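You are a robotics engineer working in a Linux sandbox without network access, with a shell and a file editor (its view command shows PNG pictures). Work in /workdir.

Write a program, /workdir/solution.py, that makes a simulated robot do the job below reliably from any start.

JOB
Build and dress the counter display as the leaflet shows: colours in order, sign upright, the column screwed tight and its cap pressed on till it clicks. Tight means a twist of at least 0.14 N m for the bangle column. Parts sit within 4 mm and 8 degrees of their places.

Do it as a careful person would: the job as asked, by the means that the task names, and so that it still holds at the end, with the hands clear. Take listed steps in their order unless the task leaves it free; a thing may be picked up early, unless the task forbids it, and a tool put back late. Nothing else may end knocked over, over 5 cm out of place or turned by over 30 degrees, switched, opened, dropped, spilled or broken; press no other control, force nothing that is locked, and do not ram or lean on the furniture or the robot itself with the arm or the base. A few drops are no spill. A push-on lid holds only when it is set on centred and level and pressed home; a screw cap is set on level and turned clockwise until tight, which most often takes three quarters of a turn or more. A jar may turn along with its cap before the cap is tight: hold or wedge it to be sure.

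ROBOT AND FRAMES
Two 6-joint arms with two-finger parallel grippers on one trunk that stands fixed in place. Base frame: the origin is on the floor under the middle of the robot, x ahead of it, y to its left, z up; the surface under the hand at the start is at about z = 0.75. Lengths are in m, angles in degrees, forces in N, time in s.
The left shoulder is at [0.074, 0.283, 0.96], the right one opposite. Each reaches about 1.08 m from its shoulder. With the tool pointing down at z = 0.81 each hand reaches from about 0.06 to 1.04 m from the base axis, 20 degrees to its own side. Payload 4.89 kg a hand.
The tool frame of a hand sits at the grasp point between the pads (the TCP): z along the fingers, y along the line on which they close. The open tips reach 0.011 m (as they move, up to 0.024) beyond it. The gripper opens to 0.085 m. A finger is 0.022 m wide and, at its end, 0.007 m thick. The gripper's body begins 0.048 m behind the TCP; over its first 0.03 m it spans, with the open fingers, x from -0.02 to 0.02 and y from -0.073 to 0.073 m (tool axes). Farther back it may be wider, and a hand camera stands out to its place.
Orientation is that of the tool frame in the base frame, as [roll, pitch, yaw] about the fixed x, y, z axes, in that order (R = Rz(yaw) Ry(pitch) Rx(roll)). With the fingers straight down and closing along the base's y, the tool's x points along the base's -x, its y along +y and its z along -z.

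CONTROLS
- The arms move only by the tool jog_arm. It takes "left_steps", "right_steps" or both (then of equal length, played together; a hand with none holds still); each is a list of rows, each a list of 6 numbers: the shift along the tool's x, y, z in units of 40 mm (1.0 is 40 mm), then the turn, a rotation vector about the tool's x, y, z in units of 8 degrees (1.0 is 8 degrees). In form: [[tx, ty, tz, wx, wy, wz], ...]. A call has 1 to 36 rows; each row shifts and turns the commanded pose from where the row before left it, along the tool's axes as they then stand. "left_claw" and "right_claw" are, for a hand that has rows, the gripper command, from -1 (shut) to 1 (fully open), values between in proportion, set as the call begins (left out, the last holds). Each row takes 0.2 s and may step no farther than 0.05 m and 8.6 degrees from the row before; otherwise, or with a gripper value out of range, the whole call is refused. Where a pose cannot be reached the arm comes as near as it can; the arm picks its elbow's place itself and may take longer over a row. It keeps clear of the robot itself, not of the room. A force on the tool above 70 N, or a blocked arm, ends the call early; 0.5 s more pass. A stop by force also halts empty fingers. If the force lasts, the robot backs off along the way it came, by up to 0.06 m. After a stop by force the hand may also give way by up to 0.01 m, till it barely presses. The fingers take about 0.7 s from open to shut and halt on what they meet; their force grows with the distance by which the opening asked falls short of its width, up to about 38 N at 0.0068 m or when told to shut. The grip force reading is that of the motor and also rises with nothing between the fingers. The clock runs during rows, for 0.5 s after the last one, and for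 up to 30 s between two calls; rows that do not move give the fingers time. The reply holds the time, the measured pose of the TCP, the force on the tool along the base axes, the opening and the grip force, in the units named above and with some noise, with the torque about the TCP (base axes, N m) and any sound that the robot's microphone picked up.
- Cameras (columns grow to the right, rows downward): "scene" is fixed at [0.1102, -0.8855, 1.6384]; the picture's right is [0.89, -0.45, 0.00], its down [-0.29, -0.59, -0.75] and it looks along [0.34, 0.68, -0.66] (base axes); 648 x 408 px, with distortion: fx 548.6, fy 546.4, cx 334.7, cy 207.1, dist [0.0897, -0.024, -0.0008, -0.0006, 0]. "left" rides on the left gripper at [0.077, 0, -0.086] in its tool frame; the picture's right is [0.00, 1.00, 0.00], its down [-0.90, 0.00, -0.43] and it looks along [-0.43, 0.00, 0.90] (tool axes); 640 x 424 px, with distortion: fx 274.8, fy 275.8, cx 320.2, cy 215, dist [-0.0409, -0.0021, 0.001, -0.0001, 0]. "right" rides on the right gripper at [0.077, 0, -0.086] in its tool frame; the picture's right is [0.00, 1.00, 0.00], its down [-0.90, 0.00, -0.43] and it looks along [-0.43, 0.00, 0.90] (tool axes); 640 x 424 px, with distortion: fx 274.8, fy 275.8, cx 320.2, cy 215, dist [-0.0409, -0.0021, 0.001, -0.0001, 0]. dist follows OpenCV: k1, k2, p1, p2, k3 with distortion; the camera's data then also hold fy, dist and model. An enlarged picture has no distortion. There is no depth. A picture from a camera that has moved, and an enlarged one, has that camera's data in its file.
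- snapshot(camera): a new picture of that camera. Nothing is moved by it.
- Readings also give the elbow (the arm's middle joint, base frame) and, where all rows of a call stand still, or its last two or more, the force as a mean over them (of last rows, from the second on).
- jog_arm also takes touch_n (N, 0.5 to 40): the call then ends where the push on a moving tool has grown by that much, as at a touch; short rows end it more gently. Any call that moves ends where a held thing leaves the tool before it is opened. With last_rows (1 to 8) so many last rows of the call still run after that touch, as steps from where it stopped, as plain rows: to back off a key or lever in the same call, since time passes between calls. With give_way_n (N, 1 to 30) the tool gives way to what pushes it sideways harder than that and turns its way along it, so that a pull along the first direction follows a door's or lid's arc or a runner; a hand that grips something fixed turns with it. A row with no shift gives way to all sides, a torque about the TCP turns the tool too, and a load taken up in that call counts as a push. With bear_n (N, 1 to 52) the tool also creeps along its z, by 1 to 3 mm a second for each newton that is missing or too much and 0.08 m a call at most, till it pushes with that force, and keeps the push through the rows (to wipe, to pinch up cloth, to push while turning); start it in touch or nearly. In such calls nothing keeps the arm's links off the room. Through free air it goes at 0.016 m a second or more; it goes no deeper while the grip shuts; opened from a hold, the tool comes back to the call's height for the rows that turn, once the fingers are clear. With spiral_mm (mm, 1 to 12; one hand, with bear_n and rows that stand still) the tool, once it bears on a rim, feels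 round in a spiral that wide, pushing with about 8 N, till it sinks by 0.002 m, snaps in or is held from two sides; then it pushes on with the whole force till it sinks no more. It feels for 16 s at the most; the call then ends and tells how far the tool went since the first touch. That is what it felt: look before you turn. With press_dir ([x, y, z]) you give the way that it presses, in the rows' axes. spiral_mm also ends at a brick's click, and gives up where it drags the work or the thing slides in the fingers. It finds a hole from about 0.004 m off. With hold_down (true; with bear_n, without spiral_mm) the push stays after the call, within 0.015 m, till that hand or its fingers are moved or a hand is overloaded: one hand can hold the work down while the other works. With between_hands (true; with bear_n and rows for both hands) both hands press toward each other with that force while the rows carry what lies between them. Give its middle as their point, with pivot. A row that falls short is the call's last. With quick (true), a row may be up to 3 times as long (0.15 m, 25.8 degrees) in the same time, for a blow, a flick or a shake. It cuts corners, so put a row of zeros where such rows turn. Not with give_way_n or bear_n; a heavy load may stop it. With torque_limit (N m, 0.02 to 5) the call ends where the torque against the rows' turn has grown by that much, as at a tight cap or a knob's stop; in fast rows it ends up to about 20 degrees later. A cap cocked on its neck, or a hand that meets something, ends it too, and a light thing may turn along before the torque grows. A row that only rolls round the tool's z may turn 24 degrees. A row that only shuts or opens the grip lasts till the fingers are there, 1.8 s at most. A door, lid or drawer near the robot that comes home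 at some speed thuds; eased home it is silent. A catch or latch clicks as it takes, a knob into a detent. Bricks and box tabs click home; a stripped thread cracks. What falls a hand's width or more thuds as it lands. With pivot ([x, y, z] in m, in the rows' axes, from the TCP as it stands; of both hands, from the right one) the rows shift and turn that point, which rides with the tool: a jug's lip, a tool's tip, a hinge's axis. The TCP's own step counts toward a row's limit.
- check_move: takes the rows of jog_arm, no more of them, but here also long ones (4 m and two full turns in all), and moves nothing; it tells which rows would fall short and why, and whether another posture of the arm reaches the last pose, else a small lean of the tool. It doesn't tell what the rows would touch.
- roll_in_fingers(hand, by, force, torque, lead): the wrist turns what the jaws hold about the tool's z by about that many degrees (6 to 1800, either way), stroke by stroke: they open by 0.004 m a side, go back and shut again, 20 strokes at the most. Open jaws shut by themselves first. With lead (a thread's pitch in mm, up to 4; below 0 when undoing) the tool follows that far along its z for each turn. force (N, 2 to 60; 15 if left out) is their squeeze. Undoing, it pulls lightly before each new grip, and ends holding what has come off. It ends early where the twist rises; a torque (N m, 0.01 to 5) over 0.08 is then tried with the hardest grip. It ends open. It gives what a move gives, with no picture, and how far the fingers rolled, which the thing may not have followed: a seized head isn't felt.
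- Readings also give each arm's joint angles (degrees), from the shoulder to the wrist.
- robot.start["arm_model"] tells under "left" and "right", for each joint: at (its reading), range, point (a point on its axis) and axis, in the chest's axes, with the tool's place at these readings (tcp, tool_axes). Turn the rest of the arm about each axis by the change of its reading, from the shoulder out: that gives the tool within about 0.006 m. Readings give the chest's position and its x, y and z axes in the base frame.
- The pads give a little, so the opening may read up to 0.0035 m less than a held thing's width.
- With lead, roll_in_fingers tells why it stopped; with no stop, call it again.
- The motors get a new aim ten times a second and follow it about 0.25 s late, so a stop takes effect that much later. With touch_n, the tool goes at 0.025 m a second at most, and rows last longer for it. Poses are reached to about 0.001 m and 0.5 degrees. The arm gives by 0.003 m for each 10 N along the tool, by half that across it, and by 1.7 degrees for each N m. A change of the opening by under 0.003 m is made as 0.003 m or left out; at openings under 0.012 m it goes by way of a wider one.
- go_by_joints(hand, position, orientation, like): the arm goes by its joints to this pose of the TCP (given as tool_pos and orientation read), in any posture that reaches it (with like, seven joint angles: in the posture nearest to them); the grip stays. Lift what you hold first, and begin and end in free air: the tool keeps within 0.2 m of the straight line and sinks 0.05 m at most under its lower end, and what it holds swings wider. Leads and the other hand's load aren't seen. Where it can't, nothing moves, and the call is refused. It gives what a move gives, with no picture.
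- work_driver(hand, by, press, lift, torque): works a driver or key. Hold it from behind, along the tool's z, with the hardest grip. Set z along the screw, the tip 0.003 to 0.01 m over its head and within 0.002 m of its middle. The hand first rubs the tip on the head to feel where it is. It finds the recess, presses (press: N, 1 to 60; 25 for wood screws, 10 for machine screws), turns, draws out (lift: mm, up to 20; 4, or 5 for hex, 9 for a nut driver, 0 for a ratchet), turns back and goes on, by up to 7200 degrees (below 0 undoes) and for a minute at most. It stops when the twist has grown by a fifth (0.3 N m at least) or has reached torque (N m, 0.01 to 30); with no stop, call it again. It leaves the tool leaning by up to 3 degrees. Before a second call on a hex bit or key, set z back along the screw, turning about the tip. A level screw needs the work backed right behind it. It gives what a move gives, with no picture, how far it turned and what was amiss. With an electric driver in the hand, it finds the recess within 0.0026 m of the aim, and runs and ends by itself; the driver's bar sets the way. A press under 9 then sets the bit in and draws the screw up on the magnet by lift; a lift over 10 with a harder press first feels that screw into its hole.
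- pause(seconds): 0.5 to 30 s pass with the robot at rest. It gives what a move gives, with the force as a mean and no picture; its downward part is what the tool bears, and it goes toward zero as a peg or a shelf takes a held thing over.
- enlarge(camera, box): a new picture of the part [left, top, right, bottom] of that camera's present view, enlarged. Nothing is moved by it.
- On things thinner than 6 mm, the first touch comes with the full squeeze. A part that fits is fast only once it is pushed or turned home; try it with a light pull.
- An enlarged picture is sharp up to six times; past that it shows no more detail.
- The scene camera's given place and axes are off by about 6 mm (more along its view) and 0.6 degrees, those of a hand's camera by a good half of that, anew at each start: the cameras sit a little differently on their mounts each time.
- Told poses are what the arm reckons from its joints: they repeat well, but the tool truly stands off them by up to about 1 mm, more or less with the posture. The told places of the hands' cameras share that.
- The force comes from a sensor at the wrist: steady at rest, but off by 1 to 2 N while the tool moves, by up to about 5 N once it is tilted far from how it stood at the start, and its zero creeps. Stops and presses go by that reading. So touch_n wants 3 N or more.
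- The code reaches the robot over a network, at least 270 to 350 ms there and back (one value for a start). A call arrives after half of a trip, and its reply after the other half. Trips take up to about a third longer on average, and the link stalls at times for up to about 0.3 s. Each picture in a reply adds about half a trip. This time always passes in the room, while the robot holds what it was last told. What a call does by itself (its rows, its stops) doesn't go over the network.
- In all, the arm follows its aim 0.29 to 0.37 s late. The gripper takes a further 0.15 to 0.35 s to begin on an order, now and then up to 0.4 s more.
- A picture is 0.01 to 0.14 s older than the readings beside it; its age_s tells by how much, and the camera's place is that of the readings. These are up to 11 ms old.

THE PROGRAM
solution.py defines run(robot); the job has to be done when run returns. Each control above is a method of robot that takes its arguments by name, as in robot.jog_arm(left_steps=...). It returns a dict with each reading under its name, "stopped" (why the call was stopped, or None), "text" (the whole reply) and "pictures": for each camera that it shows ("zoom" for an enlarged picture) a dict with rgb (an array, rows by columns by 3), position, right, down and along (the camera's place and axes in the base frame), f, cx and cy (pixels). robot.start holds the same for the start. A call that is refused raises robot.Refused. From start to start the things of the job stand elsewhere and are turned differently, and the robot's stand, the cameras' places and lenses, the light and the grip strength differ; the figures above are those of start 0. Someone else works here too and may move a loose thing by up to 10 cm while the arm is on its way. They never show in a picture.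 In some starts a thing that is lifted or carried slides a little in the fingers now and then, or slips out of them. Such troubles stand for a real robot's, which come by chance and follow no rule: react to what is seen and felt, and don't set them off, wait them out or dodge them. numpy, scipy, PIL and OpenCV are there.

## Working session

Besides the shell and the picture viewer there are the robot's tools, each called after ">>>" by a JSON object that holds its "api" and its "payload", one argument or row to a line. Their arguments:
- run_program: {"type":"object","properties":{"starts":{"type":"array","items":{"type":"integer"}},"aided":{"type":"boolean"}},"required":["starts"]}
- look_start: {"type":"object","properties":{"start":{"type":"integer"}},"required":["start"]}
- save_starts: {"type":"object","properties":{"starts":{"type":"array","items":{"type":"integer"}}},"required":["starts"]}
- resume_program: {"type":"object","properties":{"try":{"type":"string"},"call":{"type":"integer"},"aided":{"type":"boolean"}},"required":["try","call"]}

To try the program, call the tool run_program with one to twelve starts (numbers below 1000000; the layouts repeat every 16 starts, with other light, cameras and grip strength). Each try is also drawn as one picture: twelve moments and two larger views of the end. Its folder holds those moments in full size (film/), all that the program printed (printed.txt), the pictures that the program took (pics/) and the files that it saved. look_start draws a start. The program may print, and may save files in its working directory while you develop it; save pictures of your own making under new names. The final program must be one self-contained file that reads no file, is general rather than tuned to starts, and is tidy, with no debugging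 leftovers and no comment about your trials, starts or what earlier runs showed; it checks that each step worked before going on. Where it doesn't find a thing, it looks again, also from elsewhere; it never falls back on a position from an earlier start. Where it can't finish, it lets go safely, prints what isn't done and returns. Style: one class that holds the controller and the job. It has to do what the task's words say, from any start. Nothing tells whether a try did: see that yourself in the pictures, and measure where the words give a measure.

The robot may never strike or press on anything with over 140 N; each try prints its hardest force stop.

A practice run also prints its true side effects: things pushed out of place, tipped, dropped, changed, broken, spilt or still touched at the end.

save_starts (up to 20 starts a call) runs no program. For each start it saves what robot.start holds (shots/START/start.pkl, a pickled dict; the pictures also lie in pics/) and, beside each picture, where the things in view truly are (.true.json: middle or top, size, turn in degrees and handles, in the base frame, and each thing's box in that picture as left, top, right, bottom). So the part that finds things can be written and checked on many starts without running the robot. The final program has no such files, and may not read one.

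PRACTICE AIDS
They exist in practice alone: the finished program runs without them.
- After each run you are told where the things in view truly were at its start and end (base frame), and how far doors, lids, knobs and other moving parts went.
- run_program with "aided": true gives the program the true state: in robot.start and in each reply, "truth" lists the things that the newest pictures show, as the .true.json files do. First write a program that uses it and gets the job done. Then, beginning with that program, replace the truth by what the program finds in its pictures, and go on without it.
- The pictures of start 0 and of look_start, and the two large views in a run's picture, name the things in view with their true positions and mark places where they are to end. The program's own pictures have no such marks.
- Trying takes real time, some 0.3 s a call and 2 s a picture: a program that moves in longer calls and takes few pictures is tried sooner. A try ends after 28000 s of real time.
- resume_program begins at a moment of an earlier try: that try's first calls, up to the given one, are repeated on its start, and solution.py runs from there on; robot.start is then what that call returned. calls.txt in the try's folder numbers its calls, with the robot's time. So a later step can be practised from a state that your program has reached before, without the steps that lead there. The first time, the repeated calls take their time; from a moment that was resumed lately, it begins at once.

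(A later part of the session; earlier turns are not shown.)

```bash
cd /workdir && wc -l src/*.py && cat src/00_head.py src/10_class.py
```

```text
  291 src/00_head.py
   17 src/10_class.py
  148 src/20_move.py
  242 src/30_see.py
  165 src/40_find.py
   62 src/50_survey.py
  925 total
"""Builds and dresses the counter display that the leaflet shows.

The hand cameras are calibrated on the holes of the display's base. Every part is then found by
fitting its outline to the edges in several pictures, gripped where the hand has room, measured
again in the fingers, set in its place by feel and looked at once more.
"""
import functools
import itertools
from types import SimpleNamespace as Record

import cv2
import numpy as np
from scipy import ndimage
from scipy.optimize import least_squares
from scipy.spatial.transform import Rotation

MM = 0.001
UP = np.array([0.0, 0.0, 1.0])
SIDE = {"left": 1, "right": -1}

# The hand camera's nominal mount in the tool frame; the axes are right, down and along.
CAMERA_AT = np.array([0.077, 0.0, -0.086])
CAMERA_AXES = np.array([[0.0, -0.9022, -0.4313], [1.0, 0.0, 0.0], [0.0, -0.4313, 0.9022]])

# Places on the display, from the middle of the top face of its base.
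POST_HOLES = np.array([[-40, y, 0] for y in (125, 81, 37, -7, -51)]) * MM
HOLDER_HOLES = np.array([[45, 115, 0], [45, -41, 0]]) * MM
HOLES = np.vstack([POST_HOLES, HOLDER_HOLES])
STUD = np.array([5, -107, 0]) * MM
BASE_TOP = 0.782
TABLE_TOP = 0.75

# Places on the work board, from the same point.
RACK_HOLES = np.array([[x, y, -6] for x, ys in ((15, (201, 260, 320)), (70, (201, 244, 287, 330))) for y in ys]) * MM
SIGN_STAND = np.array([-150, 0, -20]) * MM
BENCH = np.array([[-250, 300], [-520, 520]]) * MM
WALLS = np.array([540, 635]) * MM

# What the leaflet shows: bangles from the bottom up, posts and rings from left to right.
BANGLES = ("teal", "yellow", "pink", "black")
POSTS = ("short post", "medium post", "tall post", "medium post", "short post")
RINGS = ("red", "orange", "green", "blue", "purple")
HUES = {"red": -2, "orange": 24, "gold": 40, "yellow": 46, "green": 132, "teal": 178, "blue": 223,
        "purple": 271, "pink": -18, "wine": -16}


def unit(vector):
    vector = np.asarray(vector, float)
    return vector / (np.linalg.norm(vector, axis=-1, keepdims=True) + 1e-12)


def turn(vector):
    """The rotation matrix of a rotation vector."""
    return cv2.Rodrigues(np.asarray(vector, float))[0]


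def turn_vector(matrix):
    return Rotation.from_matrix(matrix).as_rotvec()


def about_z(degrees):
    return turn([0.0, 0.0, np.radians(degrees)])


def swing(start, end):
    """The shortest rotation vector that takes one direction to another."""
    normal = np.cross(start, end)
    if np.linalg.norm(normal) < 1e-9:
        normal = np.cross(start, [0.6, 0.8, 0.0]) * 1e-9
    return unit(normal * 1e3) * np.arctan2(np.linalg.norm(normal), np.dot(start, end))


def angle(a, b):
    return np.degrees(np.arccos(np.clip(unit(a) @ unit(b), -1, 1)))


def facing(yaw, pitch=0.0):
    """Tool axes for fingers that point down; the camera looks towards yaw, a pitch lowers its view."""
    return about_z(yaw) @ turn([0.0, np.radians(pitch), 0.0]) @ np.diag([-1.0, 1.0, -1.0])


def posed(at, axes):
    return Record(at=np.array(at, float), axes=axes)


def shifted(pose, vector):
    return posed(pose.at + vector, pose.axes)


def outward(frame, points):
    """Points given in a frame, as they lie outside it."""
    return frame.at + points @ frame.axes.T


def inward(frame, points):
    """Points given outside a frame, as they lie in it."""
    return (points - frame.at) @ frame.axes


def compose(frame, pose):
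    return posed(outward(frame, pose.at), frame.axes @ pose.axes)


def inverse(pose):
    return posed(inward(pose, np.zeros(3)), pose.axes.T)


def apart(one, other):
    """The distance and the angle between two poses."""
    return np.linalg.norm(one.at - other.at), np.degrees(np.linalg.norm(turn_vector(one.axes.T @ other.axes)))


def glide(start, end, step, degrees=8.0, long_way=False):
    """Evenly spaced poses on a straight way; the roll about the tool's z may go the long way round."""
    lean = swing(start.axes[:, 2], end.axes[:, 2])
    rest = (turn(lean) @ start.axes).T @ end.axes
    roll = np.degrees(np.arctan2(rest[1, 0], rest[0, 0]))
    roll -= long_way * np.copysign(360, roll)
    rows = max(np.linalg.norm(end.at - start.at) / step, np.hypot(np.degrees(np.linalg.norm(lean)), roll) / degrees)
    shares = np.linspace(0, 1, int(rows) + 2)[1:]
    return [posed(start.at + t * (end.at - start.at), turn(t * lean) @ start.axes @ about_z(t * roll)) for t in shares]


def tip_reach(opening):
    """How far the finger tips stand beyond the TCP."""
    return np.sqrt(0.0575**2 - (opening / 2 - 0.0057) ** 2) - 0.033


def make_shape(edges, distance, skin, **facts):
    """A shape from its edges, each a point, a direction and the normals of the two faces that meet there."""
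    edges = np.array(edges).transpose(1, 0, 2).copy()
    faces = np.concatenate([edges[2:], (edges[2:] * edges[0]).sum(2, keepdims=True)], 2)
    core = np.random.default_rng(0).uniform(skin.min(0), skin.max(0), (1500, 3))
    return Record(edges=edges, faces=faces, distance=distance, skin=skin, size=np.ptp(skin, axis=0),
                  core=core[distance(core) < -0.001][:120], **facts)


def lathe(profile, bore=0.0):
    """A turned shape about its middle from (height, radius) pairs in mm, with a bore right through."""
    z, r = np.array(profile, float).T * MM
    z, bore = z - z[-1] / 2, bore * MM
    loop = np.array([(z[0], bore), *zip(z, r), (z[-1], bore)])
    steps = np.roll(loop, -1, 0) - loop
    normals = unit(np.c_[-steps[:, 1], steps[:, 0]])
    sides = 64

    def radial(a):
        return np.array([np.cos(a), np.sin(a), 0.0])

    def normal(k, a):
        return normals[k, 0] * UP + normals[k, 1] * radial(a)

    edges = []
    for k, (corner, step) in enumerate(zip(loop, steps)):
        if corner[1] > 0:
            count = int(np.clip(2 * np.pi * corner[1] / 0.002, 12, 72))
            edges += [(corner[0] * UP + corner[1] * radial(a), radial(a + np.pi / 2), normal(k - 1, a), normal(k, a))
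                      for a in np.arange(count) * 2 * np.pi / count]
        if abs(step[0]) > 0 and corner[1] > 0:
            count = max(1, round(np.linalg.norm(step) / 0.002))
            for a, t in itertools.product(np.arange(sides) * 2 * np.pi / sides, (np.arange(count) + 0.5) / count):
                at = corner + t * step
                edges.append((at[0] * UP + at[1] * radial(a), unit(step[0] * UP + step[1] * radial(a)),
                              normal(k, a - np.pi / sides), normal(k, a + np.pi / sides)))
    heights = z + np.arange(len(z)) * 1e-9

    def distance(points):
        out = np.hypot(points[..., 0], points[..., 1])
        across = out - np.interp(points[..., 2], heights, r)
        if bore:
            across = np.maximum(across, bore - out)
        along = np.abs(points[..., 2]) - z[-1]
        return np.hypot(np.maximum(across, 0), np.maximum(along, 0)) + np.minimum(np.maximum(across, along), 0)

    skin = np.array([h * UP + out * radial(a) for h, out in zip(z, r) for a in np.arange(16) * np.pi / 8])
    return make_shape(edges, distance, skin, turned=True)


def blocks(*extents):
    """A shape made of boxes, each given as (x0, x1, y0, y1, z0, z1) in mm."""
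    bounds = np.array(extents, float).reshape(-1, 3, 2) * MM
    middles, halves = bounds.mean(2), (bounds[..., 1] - bounds[..., 0]) / 2

    def distance(points):
        out = np.abs(points[..., None, :] - middles) - halves
        return (np.linalg.norm(np.maximum(out, 0), axis=-1) + np.minimum(out.max(-1), 0)).min(-1)

    edges, axes = [], np.eye(3)
    for middle, half in zip(middles, halves):
        for k, a, b in itertools.product(range(3), (-1, 1), (-1, 1)):
            one, two = a * axes[k - 1], b * axes[k - 2]
            count = int(np.clip(half[k] / 0.001, 1, 40))
            for t in (np.arange(count) + 0.5) / count * 2 - 1:
                at = middle + half * (one + two + t * axes[k])
                if distance(at + 0.0004 * np.array([one - two, two - one])).min() > 0:
                    edges.append((at, axes[k], one, two))
    return make_shape(edges, distance, np.array(edges)[::3, 0], turned=False, bounds=bounds)


def post(length):
    neck = length - 26
    return lathe([(0, 2.5), (2, 4), (12, 4), (12, 11.5), (neck - 1, 11.5), (neck, 10.5), (neck, 8),
                  (neck + 10, 8), (neck + 16, 7.1), (neck + 22, 6), (length, 3.2)])


SHAPES = {
    "holder": blocks((-4, 4, -4, 4, -48, -36), (-7, 7, -7, 7, -36, 24), (-7, -2, -7, 7, 24, 48), (2, 7, -7, 7, 24, 48)),
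    "sign": blocks((-1.5, 1.5, -100, 100, -32.5, 32.5)),
    "column": lathe([(0, 22.5), (56, 22.5), (59.5, 20.2), (59.5, 7.7), (66.5, 7.7), (68, 6.5)]),
    "bangle": lathe([(0, 27.2), (3, 28.4), (11, 28.4), (14, 27.2)], bore=24),
    "cap": lathe([(0, 26.5), (12, 26.5), (14.5, 20), (17, 10), (18, 0.5)]),
    "short post": post(52),
    "medium post": post(66),
    "tall post": post(80),
    "ring": lathe([(0, 11.1), (2, 12.9), (8, 12.9), (10, 11.1)], bore=8.8),
    "base": blocks((-75, 75, -150, 150, -20, 0), (1, 9, -111, -103, 0, 12)),
    "board": blocks((-200, 120, -370, 370, -32, -20), (-5, 90, 183, 350, -20, -6),
                    (-159.5, -153.5, -70, 70, -20, -10), (-146.5, -140.5, -70, 70, -20, -10)),
    "leaflet": blocks((-1, 1, -215, 215, -160, 160)),
}


def attitudes(tilts, step=0, spins=(0,), span=360):
    """Axes for each tilt from upright, towards all sides in steps of so many degrees."""
    return [about_z(yaw) @ turn([0.0, np.radians(tilt), 0.0]) @ about_z(spin)
            for tilt in tilts for yaw in (range(0, span, step) if tilt % 180 else [0]) for spin in spins]


# How each kind of thing may rest: a rough choice for a sweep of the bench, and a fine one.
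RESTS = {
    "holder": (attitudes([0], 0, (0, 45, 90, 135)) + attitudes([90], 15, span=180),
               attitudes([0], 0, range(0, 180, 15)) + attitudes([80, 90, 100], 10, (0, 90))),
    "sign": (attitudes([0], 0, range(0, 180, 6)) + attitudes([90], 6, span=180, spins=(180,)),
             attitudes([0], 0, range(0, 180, 3)) + attitudes([90], 3)),
    "column": (attitudes([0]) + attitudes([90], 20, span=180), attitudes([0, 75, 90, 105, 180], 12)),
    "bangle": (attitudes([0]) + attitudes([20], 90), attitudes([0, 12, 24], 30) + attitudes([90], 15, span=180)),
    "cap": (attitudes([0]) + attitudes([20], 90), attitudes([0, 12, 24, 180], 30)),
    "ring": (attitudes([0]) + attitudes([42], 90) + attitudes([90], 45, span=180), attitudes([0, 22, 45, 68, 90], 30)),
    "leaflet": [about_z(yaw) @ turn([0.0, np.radians(30), 0.0]) for yaw in np.arange(-15, 16, 1.5)],
    **{kind: (attitudes([0, 90] if kind == "medium post" else [0], 22), attitudes([0, 57, 75, 90, 110], 15))
       for kind in POSTS},
}


# How each kind is gripped: the stretch of its axis that the pads may take (mm from its middle), how much
# of that they should cover, and how far the hand may lean off that axis when the part is set in its place.
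GRIPS = {
    "holder": (-36, 48, 36, 60), "sign": (-32, 32, 30, 0), "column": (-34, 22, 20, 0), "cap": (-9, 3, 9, 0),
    "bangle": (-5, 5, 9, 0), "ring": (-4, 4, 7, 30),
    "short post": (-14, -1, 11, 60), "medium post": (-21, 6, 20, 60), "tall post": (-28, 13, 28, 60),
}


def hand_boxes(opening):
    """The gripper as boxes in the tool frame: middles, axes and half sizes."""
    gap, tip = opening / 2, tip_reach(opening)
    knuckle = np.array([gap + 0.0075, tip - 0.0445])
    heel = knuckle + [0.018, -0.0065]
    crank_angle = 0.58 - np.arcsin((gap - 0.0057) / 0.0575)
    crank = np.array([0.0306, -0.0835]) + 0.0317 * np.array([np.cos(crank_angle), np.sin(crank_angle)])
    links = [((gap + 0.0035, tip - 0.034), (gap + 0.0035, tip - 0.0035), 0.0035, 0.011),
             ((gap + 0.01, tip - 0.04), (gap + 0.01, tip - 0.01), 0.0035, 0.008),
             (knuckle, heel, 0.006, 0.0135), (heel, crank, 0.006, 0.012),
             ((0.0132, -0.0775), knuckle, 0.0055, 0.0195), ((0.0306, -0.0835), crank, 0.006, 0.01)]
    boxes = []
    for (start, end, thick, wide), side in itertools.product(links, (1, -1)):
        start, end = (np.array([0.0, side * y, z]) for y, z in (start, end))
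        along = unit(end - start)
        boxes.append(((start + end) / 2, np.c_[[1, 0, 0], np.cross(along, [1, 0, 0]), along],
                      (wide, thick, np.linalg.norm(end - start) / 2 + thick)))
    for middle, half in (((0, 0, -0.076), (0.017, 0.028, 0.028)), ((0, 0, -0.085), (0.017, 0.042, 0.018)),
                         ((0, 0, -0.17), (0.038, 0.038, 0.07)), ((-0.044, 0, -0.103), (0.013, 0.018, 0.02)),
                         ((0.082, 0, -0.102), (0.02, 0.017, 0.018))):
        boxes.append((middle, np.eye(3), half))
    return tuple(np.array(item, float) for item in zip(*boxes))


@functools.cache
def hand_skin(millimetres):
    """Points all over the gripper at an opening, in the tool frame."""
    middles, axes, halves = hand_boxes(millimetres * MM)
    skin = []
    for middle, turned, half in zip(middles, axes, halves):
        spacing = 0.007 if middle[2] > -0.05 else 0.012
        grid = np.stack(np.meshgrid(*(np.linspace(-h, h, int(2 * h / spacing) + 2) for h in half)), -1).reshape(-1, 3)
        skin.append(middle + grid[np.isclose(np.abs(grid), half).any(1)] @ turned.T)
    skin = np.vstack(skin)
    inside = (np.abs(np.einsum("pbi,bij->pbj", skin[:, None] - middles, axes)) < halves - 0.0005).all(2).any(1)
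    return skin[~inside]


class DisplayBuilder:
    """The controller and the job."""

    def __init__(self, robot):
        self.robot = robot
        self.readings = dict(robot.start)
        self.arms = {hand: {key: np.array(value) for key, value in robot.start["arm_model"][hand].items()} for hand in SIDE}
        self.chest = posed(robot.start["chest position"], np.array(robot.start["chest axes"]).T)
        self.mount = {hand: np.zeros(6) for hand in SIDE}
        self.offset = {hand: np.zeros(3) for hand in SIDE}
        self.white = {}
        self.aim = {hand: self.pose(hand) for hand in SIDE}
        self.active = None
        self.base = self.board = self.leaflet = None
        self.parts = []
        self.held = None
```

```bash
cd /workdir && cat src/20_move.py src/30_see.py
```

```text
    # ------------------------------------------------------------------ the arms

    def pose(self, hand):
        """Where the TCP is and the tool's axes."""
        axes = Rotation.from_euler("xyz", self.readings[hand + "_orientation"], degrees=True).as_matrix()
        return posed(np.array(self.readings[hand + "_tool_pos"]) + self.offset[hand], axes)

    def opening(self, hand):
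        return self.readings[hand + "_opening"]

    def kinematics(self, hand, joints):
        """The tool's pose at these joint angles, and the direction of each joint's axis with a point on it."""
        arm, frame = self.arms[hand], self.chest
        axes, points = np.empty((2, len(joints), 3))
        for k, (axis, point, change) in enumerate(zip(arm["axis"], arm["point"], np.radians(joints - arm["at"]))):
            axes[k], points[k] = frame.axes @ axis, outward(frame, point)
            turned = frame.axes @ turn(axis * change)
            frame = posed(points[k] - turned @ point, turned)
        return compose(frame, posed(arm["tcp"], arm["tool_axes"].T)), axes, points

    def joints_for(self, hand, goal, joints):
        """The joint angles near the given ones that reach a pose, with points on the arm; None if there are none."""
        for _ in range(25):
            tool, axes, points = self.kinematics(hand, joints)
            miss = np.r_[goal.at - tool.at, cv2.Rodrigues(goal.axes @ tool.axes.T)[0].ravel()]
            if np.linalg.norm(miss) < 0.001:
                return joints, np.vstack([points[4:], np.linspace(points[3], points[4], 5)[:-1]])
            jacobian = np.hstack([np.cross(axes, tool.at - points), axes]).T
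            step = np.degrees(jacobian.T @ np.linalg.solve(jacobian @ jacobian.T + 1e-4 * np.eye(6), miss))
            joints = joints + step * min(1, 25 / np.abs(step).max())
        return None, None

    def posture_is_easy(self, hand, joints):
        """Whether the joints keep off their stops, with the elbow bent and the wrist not folded."""
        low, high = self.arms[hand]["range"].T
        return np.all(np.abs(joints - (low + high) / 2) <= np.maximum((high - low) / 2 - 5, 0.1)) and (
            joints[3] > 14 and 20 < joints[5] < 160)

    def reaches(self, hand, poses, joints=None):
        """Whether the arm can follow these poses with room to spare, from the given joint angles or from anywhere."""
        free, links = joints is None, []
        joints = self.arms[hand]["at"] if free else joints
        for pose in poses:
            joints, points = self.joints_for(hand, pose, joints)
            if joints is not None and free and not links:
                joints = np.r_[joints[:-1], (joints[-1] + 180) % 360 - 180]
            if joints is None or not self.posture_is_easy(hand, joints):
                return False
            links.append(points)
        return min(self.room(np.vstack(links), reach=0.08)) > 0.068

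    def room(self, points, skip=None, reach=0.03):
        """How far points keep from the ground, and from everything else; beyond the reach it is not worked out."""
        floor, room = points[:, 2].min() - TABLE_TOP, reach
        if self.board is None:
            return floor, room
        room = min(room, (WALLS - inward(self.board, points)[:, :2].max(0)).min())
        low = points[points[:, 2] < BASE_TOP + 0.012 + reach]
        for thing, name in ((self.board, "board"), (self.base, "base")):
            floor = SHAPES[name].distance(inward(thing, low)).min(initial=floor)
        middle, half = (points.max(0) + points.min(0)) / 2, np.ptp(points, axis=0) / 2
        for thing in self.parts + [self.leaflet] * (self.leaflet is not None):
            extent = np.abs(thing.axes) @ thing.shape.size / 2 + reach
            if thing is not skip and np.all(np.abs(thing.at - middle) < half + extent):
                near = points[np.all(np.abs(points - thing.at) < extent, 1)]
                room = thing.shape.distance(inward(thing, near)).min(initial=room)
        return floor, room

    def hand_points(self, poses, opening, load=None):
        """Points on the gripper, and on what it holds, in all these poses."""
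        skin = hand_skin(round(min(opening, 0.085) / MM))
        if load is not None:
            skin = np.vstack([skin, outward(load, load.part.shape.skin)])
        return np.vstack([outward(pose, skin) for pose in poses])

    def drive(self, hand, poses, opening=None, **options):
        """Takes a hand through poses, one to a row, and returns the last reply."""
        rows, last = [], self.aim[hand]
        for pose in poses:
            rows.append(np.r_[inward(last, pose.at) / 0.04, np.degrees(turn_vector(last.axes.T @ pose.axes)) / 8].tolist())
            last = pose
        grip = {} if opening is None else {hand + "_claw": float(np.clip(opening / 0.0425 - 1, -1, 1))}
        for first in range(0, len(rows), 36):
            reply = self.robot.jog_arm(**{hand + "_steps": rows[first:first + 36]}, **grip, **options)
            self.readings.update(reply)
            if reply["stopped"]:
                break
        distance, degrees = apart(last, self.pose(hand))
        self.aim[hand] = self.pose(hand) if reply["stopped"] or "bear_n" in options or distance > 0.002 or degrees > 1 else last
        return reply

    def move(self, hand, goal, step=0.02, **options):
        """Moves in a straight line and comes to rest."""
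        return self.drive(hand, glide(self.aim[hand], goal, step) + [goal] * 2, **options)

    def set_fingers(self, hand, opening):
        self.drive(hand, [self.aim[hand]] * 3, opening)

    def route(self, hand, goal, opening):
        """A way to a pose that keeps clear of everything, as low as is safe, or None."""
        start, joints = self.aim[hand], np.array(self.readings[hand + "_joint angles"], float)
        load, skip = self.held, self.held and self.held.part

        def raised(pose, level):
            return shifted(pose, UP * max(0, level - self.hand_points([pose], opening, load)[:, 2].min()))

        least = min(0.016, *self.room(self.hand_points([start, goal], opening, load), skip)) - 0.002
        levels = [0] * bool(np.linalg.norm(goal.at - start.at) < 0.06) + [0.865, 0.9, 0.93, 0.98, 1.05]
        hub = posed([0.5, 0.15 * SIDE[hand], 1.0], facing(0))
        ways = [[start, raised(start, level), raised(goal, level), goal] for level in levels]
        ways += [[start, raised(start, level), hub, raised(goal, level), goal] for level in (0.865, 0.95)]
        for corners, long_way in itertools.product(ways, (False, True)):
            legs = [(one, other, long_way and apart(one, other)[1] > 1) for one, other in itertools.pairwise(corners)]
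            for choice in {tuple(long and k == chosen for k, (_, _, long) in enumerate(legs)) for chosen in (1, 2)}:
                poses, dense = [], []
                for (one, other, _), long in zip(legs, choice):
                    if long or apart(one, other) > (0.0005, 0.1):
                        poses += glide(one, other, 0.03 if load else 0.045, long_way=long) + [other]
                        dense += glide(one, other, 0.012, long_way=long)
                if not poses or (min(self.room(self.hand_points(dense, opening, load), skip)) >= least
                                 and self.reaches(hand, poses, joints)):
                    return poses + [goal]
        return None

    def travel(self, hand, goal, opening=None):
        """Takes a hand to a pose in free air, and tells whether it got there."""
        self.take_turn(hand)
        poses = self.route(hand, goal, max(opening or 0, self.opening(hand)))
        if poses is None:
            return False
        reply = self.drive(hand, poses, opening)
        distance, degrees = apart(goal, self.pose(hand))
        if not reply["stopped"] and (0.002 < distance < 0.02 or 1 < degrees < 6):
            reply = self.move(hand, goal)
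        distance, degrees = apart(goal, self.pose(hand))
        return not reply["stopped"] and distance < 0.004 and degrees < 2

    def take_turn(self, hand):
        """Parks the other arm before this one begins to work."""
        if self.active != hand:
            self.park(next(other for other in SIDE if other != hand))
            self.active = hand

    def park(self, hand):
        poses = self.route(hand, posed([0.35, 0.36 * SIDE[hand], 1.1], facing(0)), 0.085)
        if poses is None or self.drive(hand, poses, 0.085)["stopped"]:
            raise RuntimeError(f"the {hand} arm cannot get out of the way")

    # ------------------------------------------------------------------ pictures

    def look(self, hand, at=None, size=0.0):
        """A new picture; given a point, it is enlarged to a field of that size about it."""
        if at is None:
            return self.make_view(hand, self.robot.snapshot(camera=hand)["pictures"][hand])
        whole = self.robot.start["pictures"][hand]
        frame, camera = np.array(whole["rgb"].shape[1::-1]), self.camera(hand, self.pose(hand))
        x, y, depth = inward(camera, at)
        half = frame / 2 * np.clip(size * whole["f"] / depth / frame[1], 0.2, 1.0)
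        middle = np.clip(np.array([x, y]) / depth * whole["f"] + [whole["cx"], whole["cy"]], half, frame - half)
        box = np.r_[middle - half, middle + half].round().astype(int).tolist()
        return self.make_view(hand, self.robot.enlarge(camera=hand, box=box)["pictures"]["zoom"])

    def camera(self, hand, tool):
        """The pose of a hand's camera for a pose of the tool."""
        mount = self.mount[hand]
        return compose(tool, posed(CAMERA_AT + CAMERA_AXES @ mount[3:], CAMERA_AXES @ turn(mount[:3])))

    def make_view(self, hand, picture):
        """A hand camera's picture, rid of its distortion and ready for measuring."""
        rgb = np.asarray(picture["rgb"], np.float32)
        lens = np.array([[picture["f"], 0, picture["cx"]], [0, picture.get("fy", picture["f"]), picture["cy"]], [0, 0, 1]])
        if "dist" in picture:
            warp = cv2.initUndistortRectifyMap(lens, np.array(picture["dist"], float), None, lens, rgb.shape[1::-1], cv2.CV_32F)
            rgb = np.clip(cv2.remap(rgb, *warp, cv2.INTER_CUBIC, borderMode=cv2.BORDER_REPLICATE), 0, 255)
        smooth = cv2.GaussianBlur(rgb, (0, 0), 0.7)
        grey = smooth.mean(2)
        tones = np.dstack([np.log(grey + 12), 1.3 * (smooth[..., 0] - smooth[..., 1]) / (grey + 30),
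                           1.3 * (smooth[..., 1] - smooth[..., 2]) / (grey + 30)])
        view = Record(hand=hand, rgb=rgb, tones=tones, maps={}, lens=lens, opening=self.readings[hand + "_opening"],
                      told=shifted(self.pose(hand), -self.offset[hand]))
        self.place_view(view)
        return view

    def place_view(self, view):
        """Applies the calibration to a view and works out where its own gripper is in the way."""
        vars(view).update(vars(self.camera(view.hand, shifted(view.told, self.offset[view.hand]))))
        mount = self.camera(view.hand, posed(np.zeros(3), np.eye(3)))
        rows, columns = view.rgb.shape[:2]
        pixels = np.dstack(np.meshgrid(np.arange(1.5, columns + 2, 4), np.arange(1.5, rows + 2, 4)))
        rays = self.rays(view, pixels.reshape(-1, 2)) @ mount.axes.T
        depth = np.full(len(rays), np.inf, np.float32)
        for middle, axes, half in list(zip(*hand_boxes(view.opening)))[:-3]:
            start, pace = (mount.at - middle) @ axes, 1 / (rays @ axes + 1e-12)
            enter = (-start * pace - (half + 0.0005) * np.abs(pace)).max(1)
            leave = (-start * pace + (half + 0.0005) * np.abs(pace)).min(1)
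            depth = np.where((enter < leave) & (enter > 0), np.minimum(depth, enter), depth)
        view.gripper_depth = ndimage.minimum_filter(depth.reshape(pixels.shape[:2]), 3)

    @staticmethod
    def rays(view, pixels):
        """The directions of pixels in the camera's axes, with a depth of one."""
        return np.c_[pixels, np.ones(len(pixels))] @ np.linalg.inv(view.lens).T

    @staticmethod
    def project(view, points):
        """The pixels of points, and their depths."""
        seen = (points - view.at) @ (view.axes @ view.lens.T)
        depth = np.maximum(seen[..., 2], 1e-3)
        return seen[..., :2] / depth[..., None], depth

    @staticmethod
    def shown(view, pixels, depth):
        """Which of the projected points lie in the picture and clear of the gripper."""
        rows, columns = view.rgb.shape[:2]
        u, v = np.clip(pixels[..., 0], 0, columns - 1), np.clip(pixels[..., 1], 0, rows - 1)
        inside = (u > 3) & (u < columns - 4) & (v > 3) & (v < rows - 4)
        return inside & (depth < view.gripper_depth[v.astype(int) // 4, u.astype(int) // 4])

    @staticmethod
    def sample(image, pixels):
        pixels = np.asarray(pixels, np.float32)
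        return cv2.remap(image, pixels[..., 0], pixels[..., 1], cv2.INTER_LINEAR)

    def on_level(self, view, pixels, height):
        """The points at a given height that pixels look at."""
        rays = self.rays(view, pixels) @ view.axes.T
        return view.at + rays * (height - view.at[2]) / np.minimum(rays[:, 2:], -1e-3)

    # ------------------------------------------------------------------ the base and the calibration

    @staticmethod
    def dark_spots(view):
        """The middles of the small dark spots on bright ground in a picture."""
        grey = cv2.GaussianBlur(view.rgb.mean(2), (0, 0), 0.6)
        ground = cv2.morphologyEx(grey, cv2.MORPH_CLOSE, np.ones((27, 27)))
        dark = 1 - grey / (ground + 1)
        labels, _ = ndimage.label((dark > 0.33) & (ground > 0.6 * np.percentile(grey, 98)))
        spots = []
        for label, (down, across) in enumerate(ndimage.find_objects(labels), 1):
            if min(down.start, across.start) < 5 or max(down.stop - down.start, across.stop - across.start) > 26:
                continue
            window = slice(down.start - 4, down.stop + 4), slice(across.start - 4, across.stop + 4)
            core = labels[window] == label
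            near = ndimage.binary_dilation(core, iterations=2)
            rim = ndimage.binary_dilation(near, iterations=2) & ~near
            level = np.median(grey[window][rim])
            if core.sum() < 8 or grey[window][rim].min() < 0.7 * level:
                continue
            shade = 1 - grey[window] / level
            weight = np.clip((shade / np.percentile(shade[core], 80) - 0.25) / 0.5, 0, 1) * near
            spots.append(np.array(ndimage.center_of_mass(weight))[::-1] + [window[1].start, window[0].start])
        return np.array(spots).reshape(-1, 2)

    def match_base(self, view):
        """The base's pose from the pattern of its holes in one picture, or None."""
        spots = self.dark_spots(view)
        if not 6 <= len(spots) <= 150:
            return None
        points = self.on_level(view, spots, BASE_TOP)
        best, least = None, np.inf
        for (i, j), (a, b) in itertools.product(itertools.permutations(range(len(points)), 2), ((0, 3), (1, 4))):
            seen, known = points[j] - points[i], HOLES[b] - HOLES[a]
            scale = np.linalg.norm(seen) / np.linalg.norm(known)
            if abs(scale - 1) < 0.07:
                axes = turn(swing(known, seen) * UP)
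                origin = points[i] - scale * axes @ HOLES[a]
                gaps = np.linalg.norm((origin + scale * HOLES @ axes.T)[:, None] - points, axis=2).min(1)
                miss = np.minimum(gaps, 0.005).sum()
                if (gaps < 0.004).sum() >= 6 and miss < least:
                    best, least = Record(at=origin, axes=axes), miss
        return best

    def hole_pixels(self, view, base, within):
        """Which of the base's holes a picture shows, and where."""
        spots = self.dark_spots(view)
        pixels, depth = self.project(view, base.at + HOLES @ base.axes.T)
        if not len(spots):
            return np.zeros(len(HOLES), bool), pixels
        gaps = np.linalg.norm(pixels[:, None] - spots, axis=2) * (depth / view.lens[0, 0])[:, None]
        return (gaps.min(1) < within) & self.shown(view, pixels, depth), spots[gaps.argmin(1)]

    def solve_mounts(self, views):
        """Finds how each camera sits on its hand, the base's pose and the offset between the arms."""
        sights = [(view, *self.hole_pixels(view, self.base, 0.018)) for view in views]
        sights = [sight for sight in sights if sight[1].sum() >= 3]
        first = np.r_[np.zeros(15), self.base.at[:2], BASE_TOP, turn_vector(self.base.axes)[2]]
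        spread = np.r_[[0.01] * 3, [0.005] * 3, [0.01] * 3, [0.005] * 3, [0.001] * 3, 1, 1, 0.002, 1]

        def misses(x):
            self.mount, self.offset = {"left": x[:6], "right": x[6:12]}, {"left": x[12:15] / 2, "right": -x[12:15] / 2}
            self.base, out = posed(x[15:18], turn(x[18] * UP)), []
            for view, found, pixels in sights:
                vars(view).update(vars(self.camera(view.hand, shifted(view.told, self.offset[view.hand]))))
                out.append((self.project(view, outward(self.base, HOLES))[0] - pixels)[found].ravel() / 0.3)
            return np.concatenate([*out, (x - first) / spread])

        left = misses(least_squares(misses, first, loss="soft_l1", x_scale=1e-3).x)
        for view in views:
            self.place_view(view)
        counts = [sum(sight[0].hand == hand for sight in sights) for hand in SIDE]
        return min(counts) >= 4 and np.median(np.abs(left)) < 1.5

    # ------------------------------------------------------------------ fitting outlines

    def outline(self, view, shape, at, axes, most=400):
        """The visible outline of a shape: its points, their pixels, outward normals and depths."""
        eye = (view.at - at) @ axes
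        front = shape.faces @ np.r_[eye, -1]
        rim = np.flatnonzero(front[0] * front[1] < 0)
        points, along, one, two = shape.edges[:, rim[::len(rim) // most + 1]]
        sight, out = unit(eye - points), one + two
        normal = unit(np.cross(along, sight))
        normal *= np.sign(np.einsum("ij,ij->i", normal, out))[:, None]
        reach = min(np.linalg.norm(shape.size), 0.09)
        march = (points + 0.0003 * normal)[:, None] + sight[:, None] * reach * np.linspace(0.1, 1, 18)[:, None] ** 2
        clear = shape.distance(march).min(1) > 0
        points, along, normal = at + points[clear] @ axes.T, along[clear] @ axes.T, normal[clear] @ axes.T
        (pixels, ahead, beside), (depth, _, _) = self.project(
            view, np.stack([points, points + MM * along, points + MM * normal]))
        flat = unit((ahead - pixels)[:, ::-1] * [1, -1])
        scale = np.einsum("ij,ij->i", flat, beside - pixels) / MM
        keep = self.shown(view, pixels, depth) & (points[:, 2] > self.ground(points) - 0.003)
        return Record(points=points[keep], normal=normal[keep], pixels=pixels[keep], depth=depth[keep],
                      flat=(flat * np.sign(scale)[:, None])[keep], scale=np.abs(scale)[keep])

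    def edge_offsets(self, view, line, reach):
        """How far the nearest clear edge lies outside each point of an outline, and how clear it is."""
        span = int(np.ceil(reach * line.scale.mean())) + 2
        steps = np.arange(-span - 1, span + 2)
        across = line.pixels[:, None] + steps[:, None] * line.flat[:, None]
        beside = line.flat[:, None, ::-1] * [1.3, -1.3]
        corner = np.array(view.rgb.shape[1::-1]) - 1
        before, tones, after = (self.sample(view.tones, np.clip(across + k * beside, 0, corner)) for k in (-1, 0, 1))
        tones = (before + tones + after) / 3
        slope = np.linalg.norm(tones[:, 2:] - tones[:, :-2], axis=2)
        askew = np.linalg.norm(after - before, axis=2)[:, 2:-2]
        left, middle, right = slope[:, :-2], slope[:, 1:-1], slope[:, 2:]
        offsets = (steps[2:-2] + 0.5 * (right - left) / np.maximum(2 * middle - left - right, 1e-6)) / line.scale[:, None]
        clear = middle**2 / (middle**2 + 3 * askew**2 + 0.03**2) * ((middle >= left) & (middle > right))
        best = (clear * middle**0.15 * np.exp(-0.7 * (offsets / reach) ** 2)).argmax(1)
        rows = np.arange(len(best))
        return np.clip(offsets[rows, best], -0.05, 0.05), clear[rows, best]

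    def refine(self, shape, at, axes, views, reach=0.004, trust=(0.01, 0.01, 0.01, 0.5, 0.5, 0.5)):
        """Pulls a shape's outline onto the edges; trust is how far the first pose may be off."""
        first_at, first_axes = at, axes
        for shrink in (1, 0.8, 0.6, 0.45, 0.3, 0.2, 0.1, 0.1):
            rows, offsets, weights, widths = [], [], [], []
            for view in views:
                line = self.outline(view, shape, at, axes)
                if len(line.points) > 5:
                    width = max(reach * shrink, 0.9 / line.scale.mean(), 0.0005)
                    offset, clear = self.edge_offsets(view, line, width)
                    rows.append(np.c_[line.normal, np.cross(line.points - at, line.normal)])
                    offsets.append(offset)
                    weights.append(clear / (0.0005 + 0.6 / line.scale) ** 2)
                    widths.append(np.full(len(offset), width))
            if not rows:
                break
            rows, offsets, weights, widths = (np.concatenate(item) for item in (rows, offsets, weights, widths))
            stiffness = 1 / np.square(trust)
            pull = stiffness * np.r_[first_at - at, turn_vector(first_axes @ axes.T)]
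            step = np.zeros(6)
            for _ in range(4):
                weighted = rows.T * weights / (1 + (2 * (offsets - rows @ step) / widths) ** 2) ** 2
                step = np.linalg.solve(weighted @ rows + np.diag(stiffness), weighted @ offsets + pull)
            at, axes = at + step[:3], turn(step[3:]) @ axes
        return Record(at=at, axes=axes, shape=shape)

    def agreement(self, shape, at, axes, views):
        """The share of a shape's outline that lies on edges."""
        total, count = 0.0, 0
        for view in views:
            line = self.outline(view, shape, at, axes)
            if len(line.points) > 5:
                width = max(0.9 / line.scale.mean(), 0.0005)
                offset, clear = self.edge_offsets(view, line, width)
                total += np.sum(clear * np.exp(-0.5 * (offset / width) ** 2))
                count += len(offset)
        return total / (count + 8)


    def measure_white(self, views):
        """How bright each camera shows the base's top."""
        for hand in SIDE:
            levels = []
            for view in (view for view in views if view.hand == hand):
                pixels, depth = self.project(view, outward(self.base, HOLES + [0.02, 0, 0]))
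                levels += list(self.sample(view.rgb, [pixels])[0, self.shown(view, pixels, depth)].max(1))
            self.white[hand] = np.median(levels)
```

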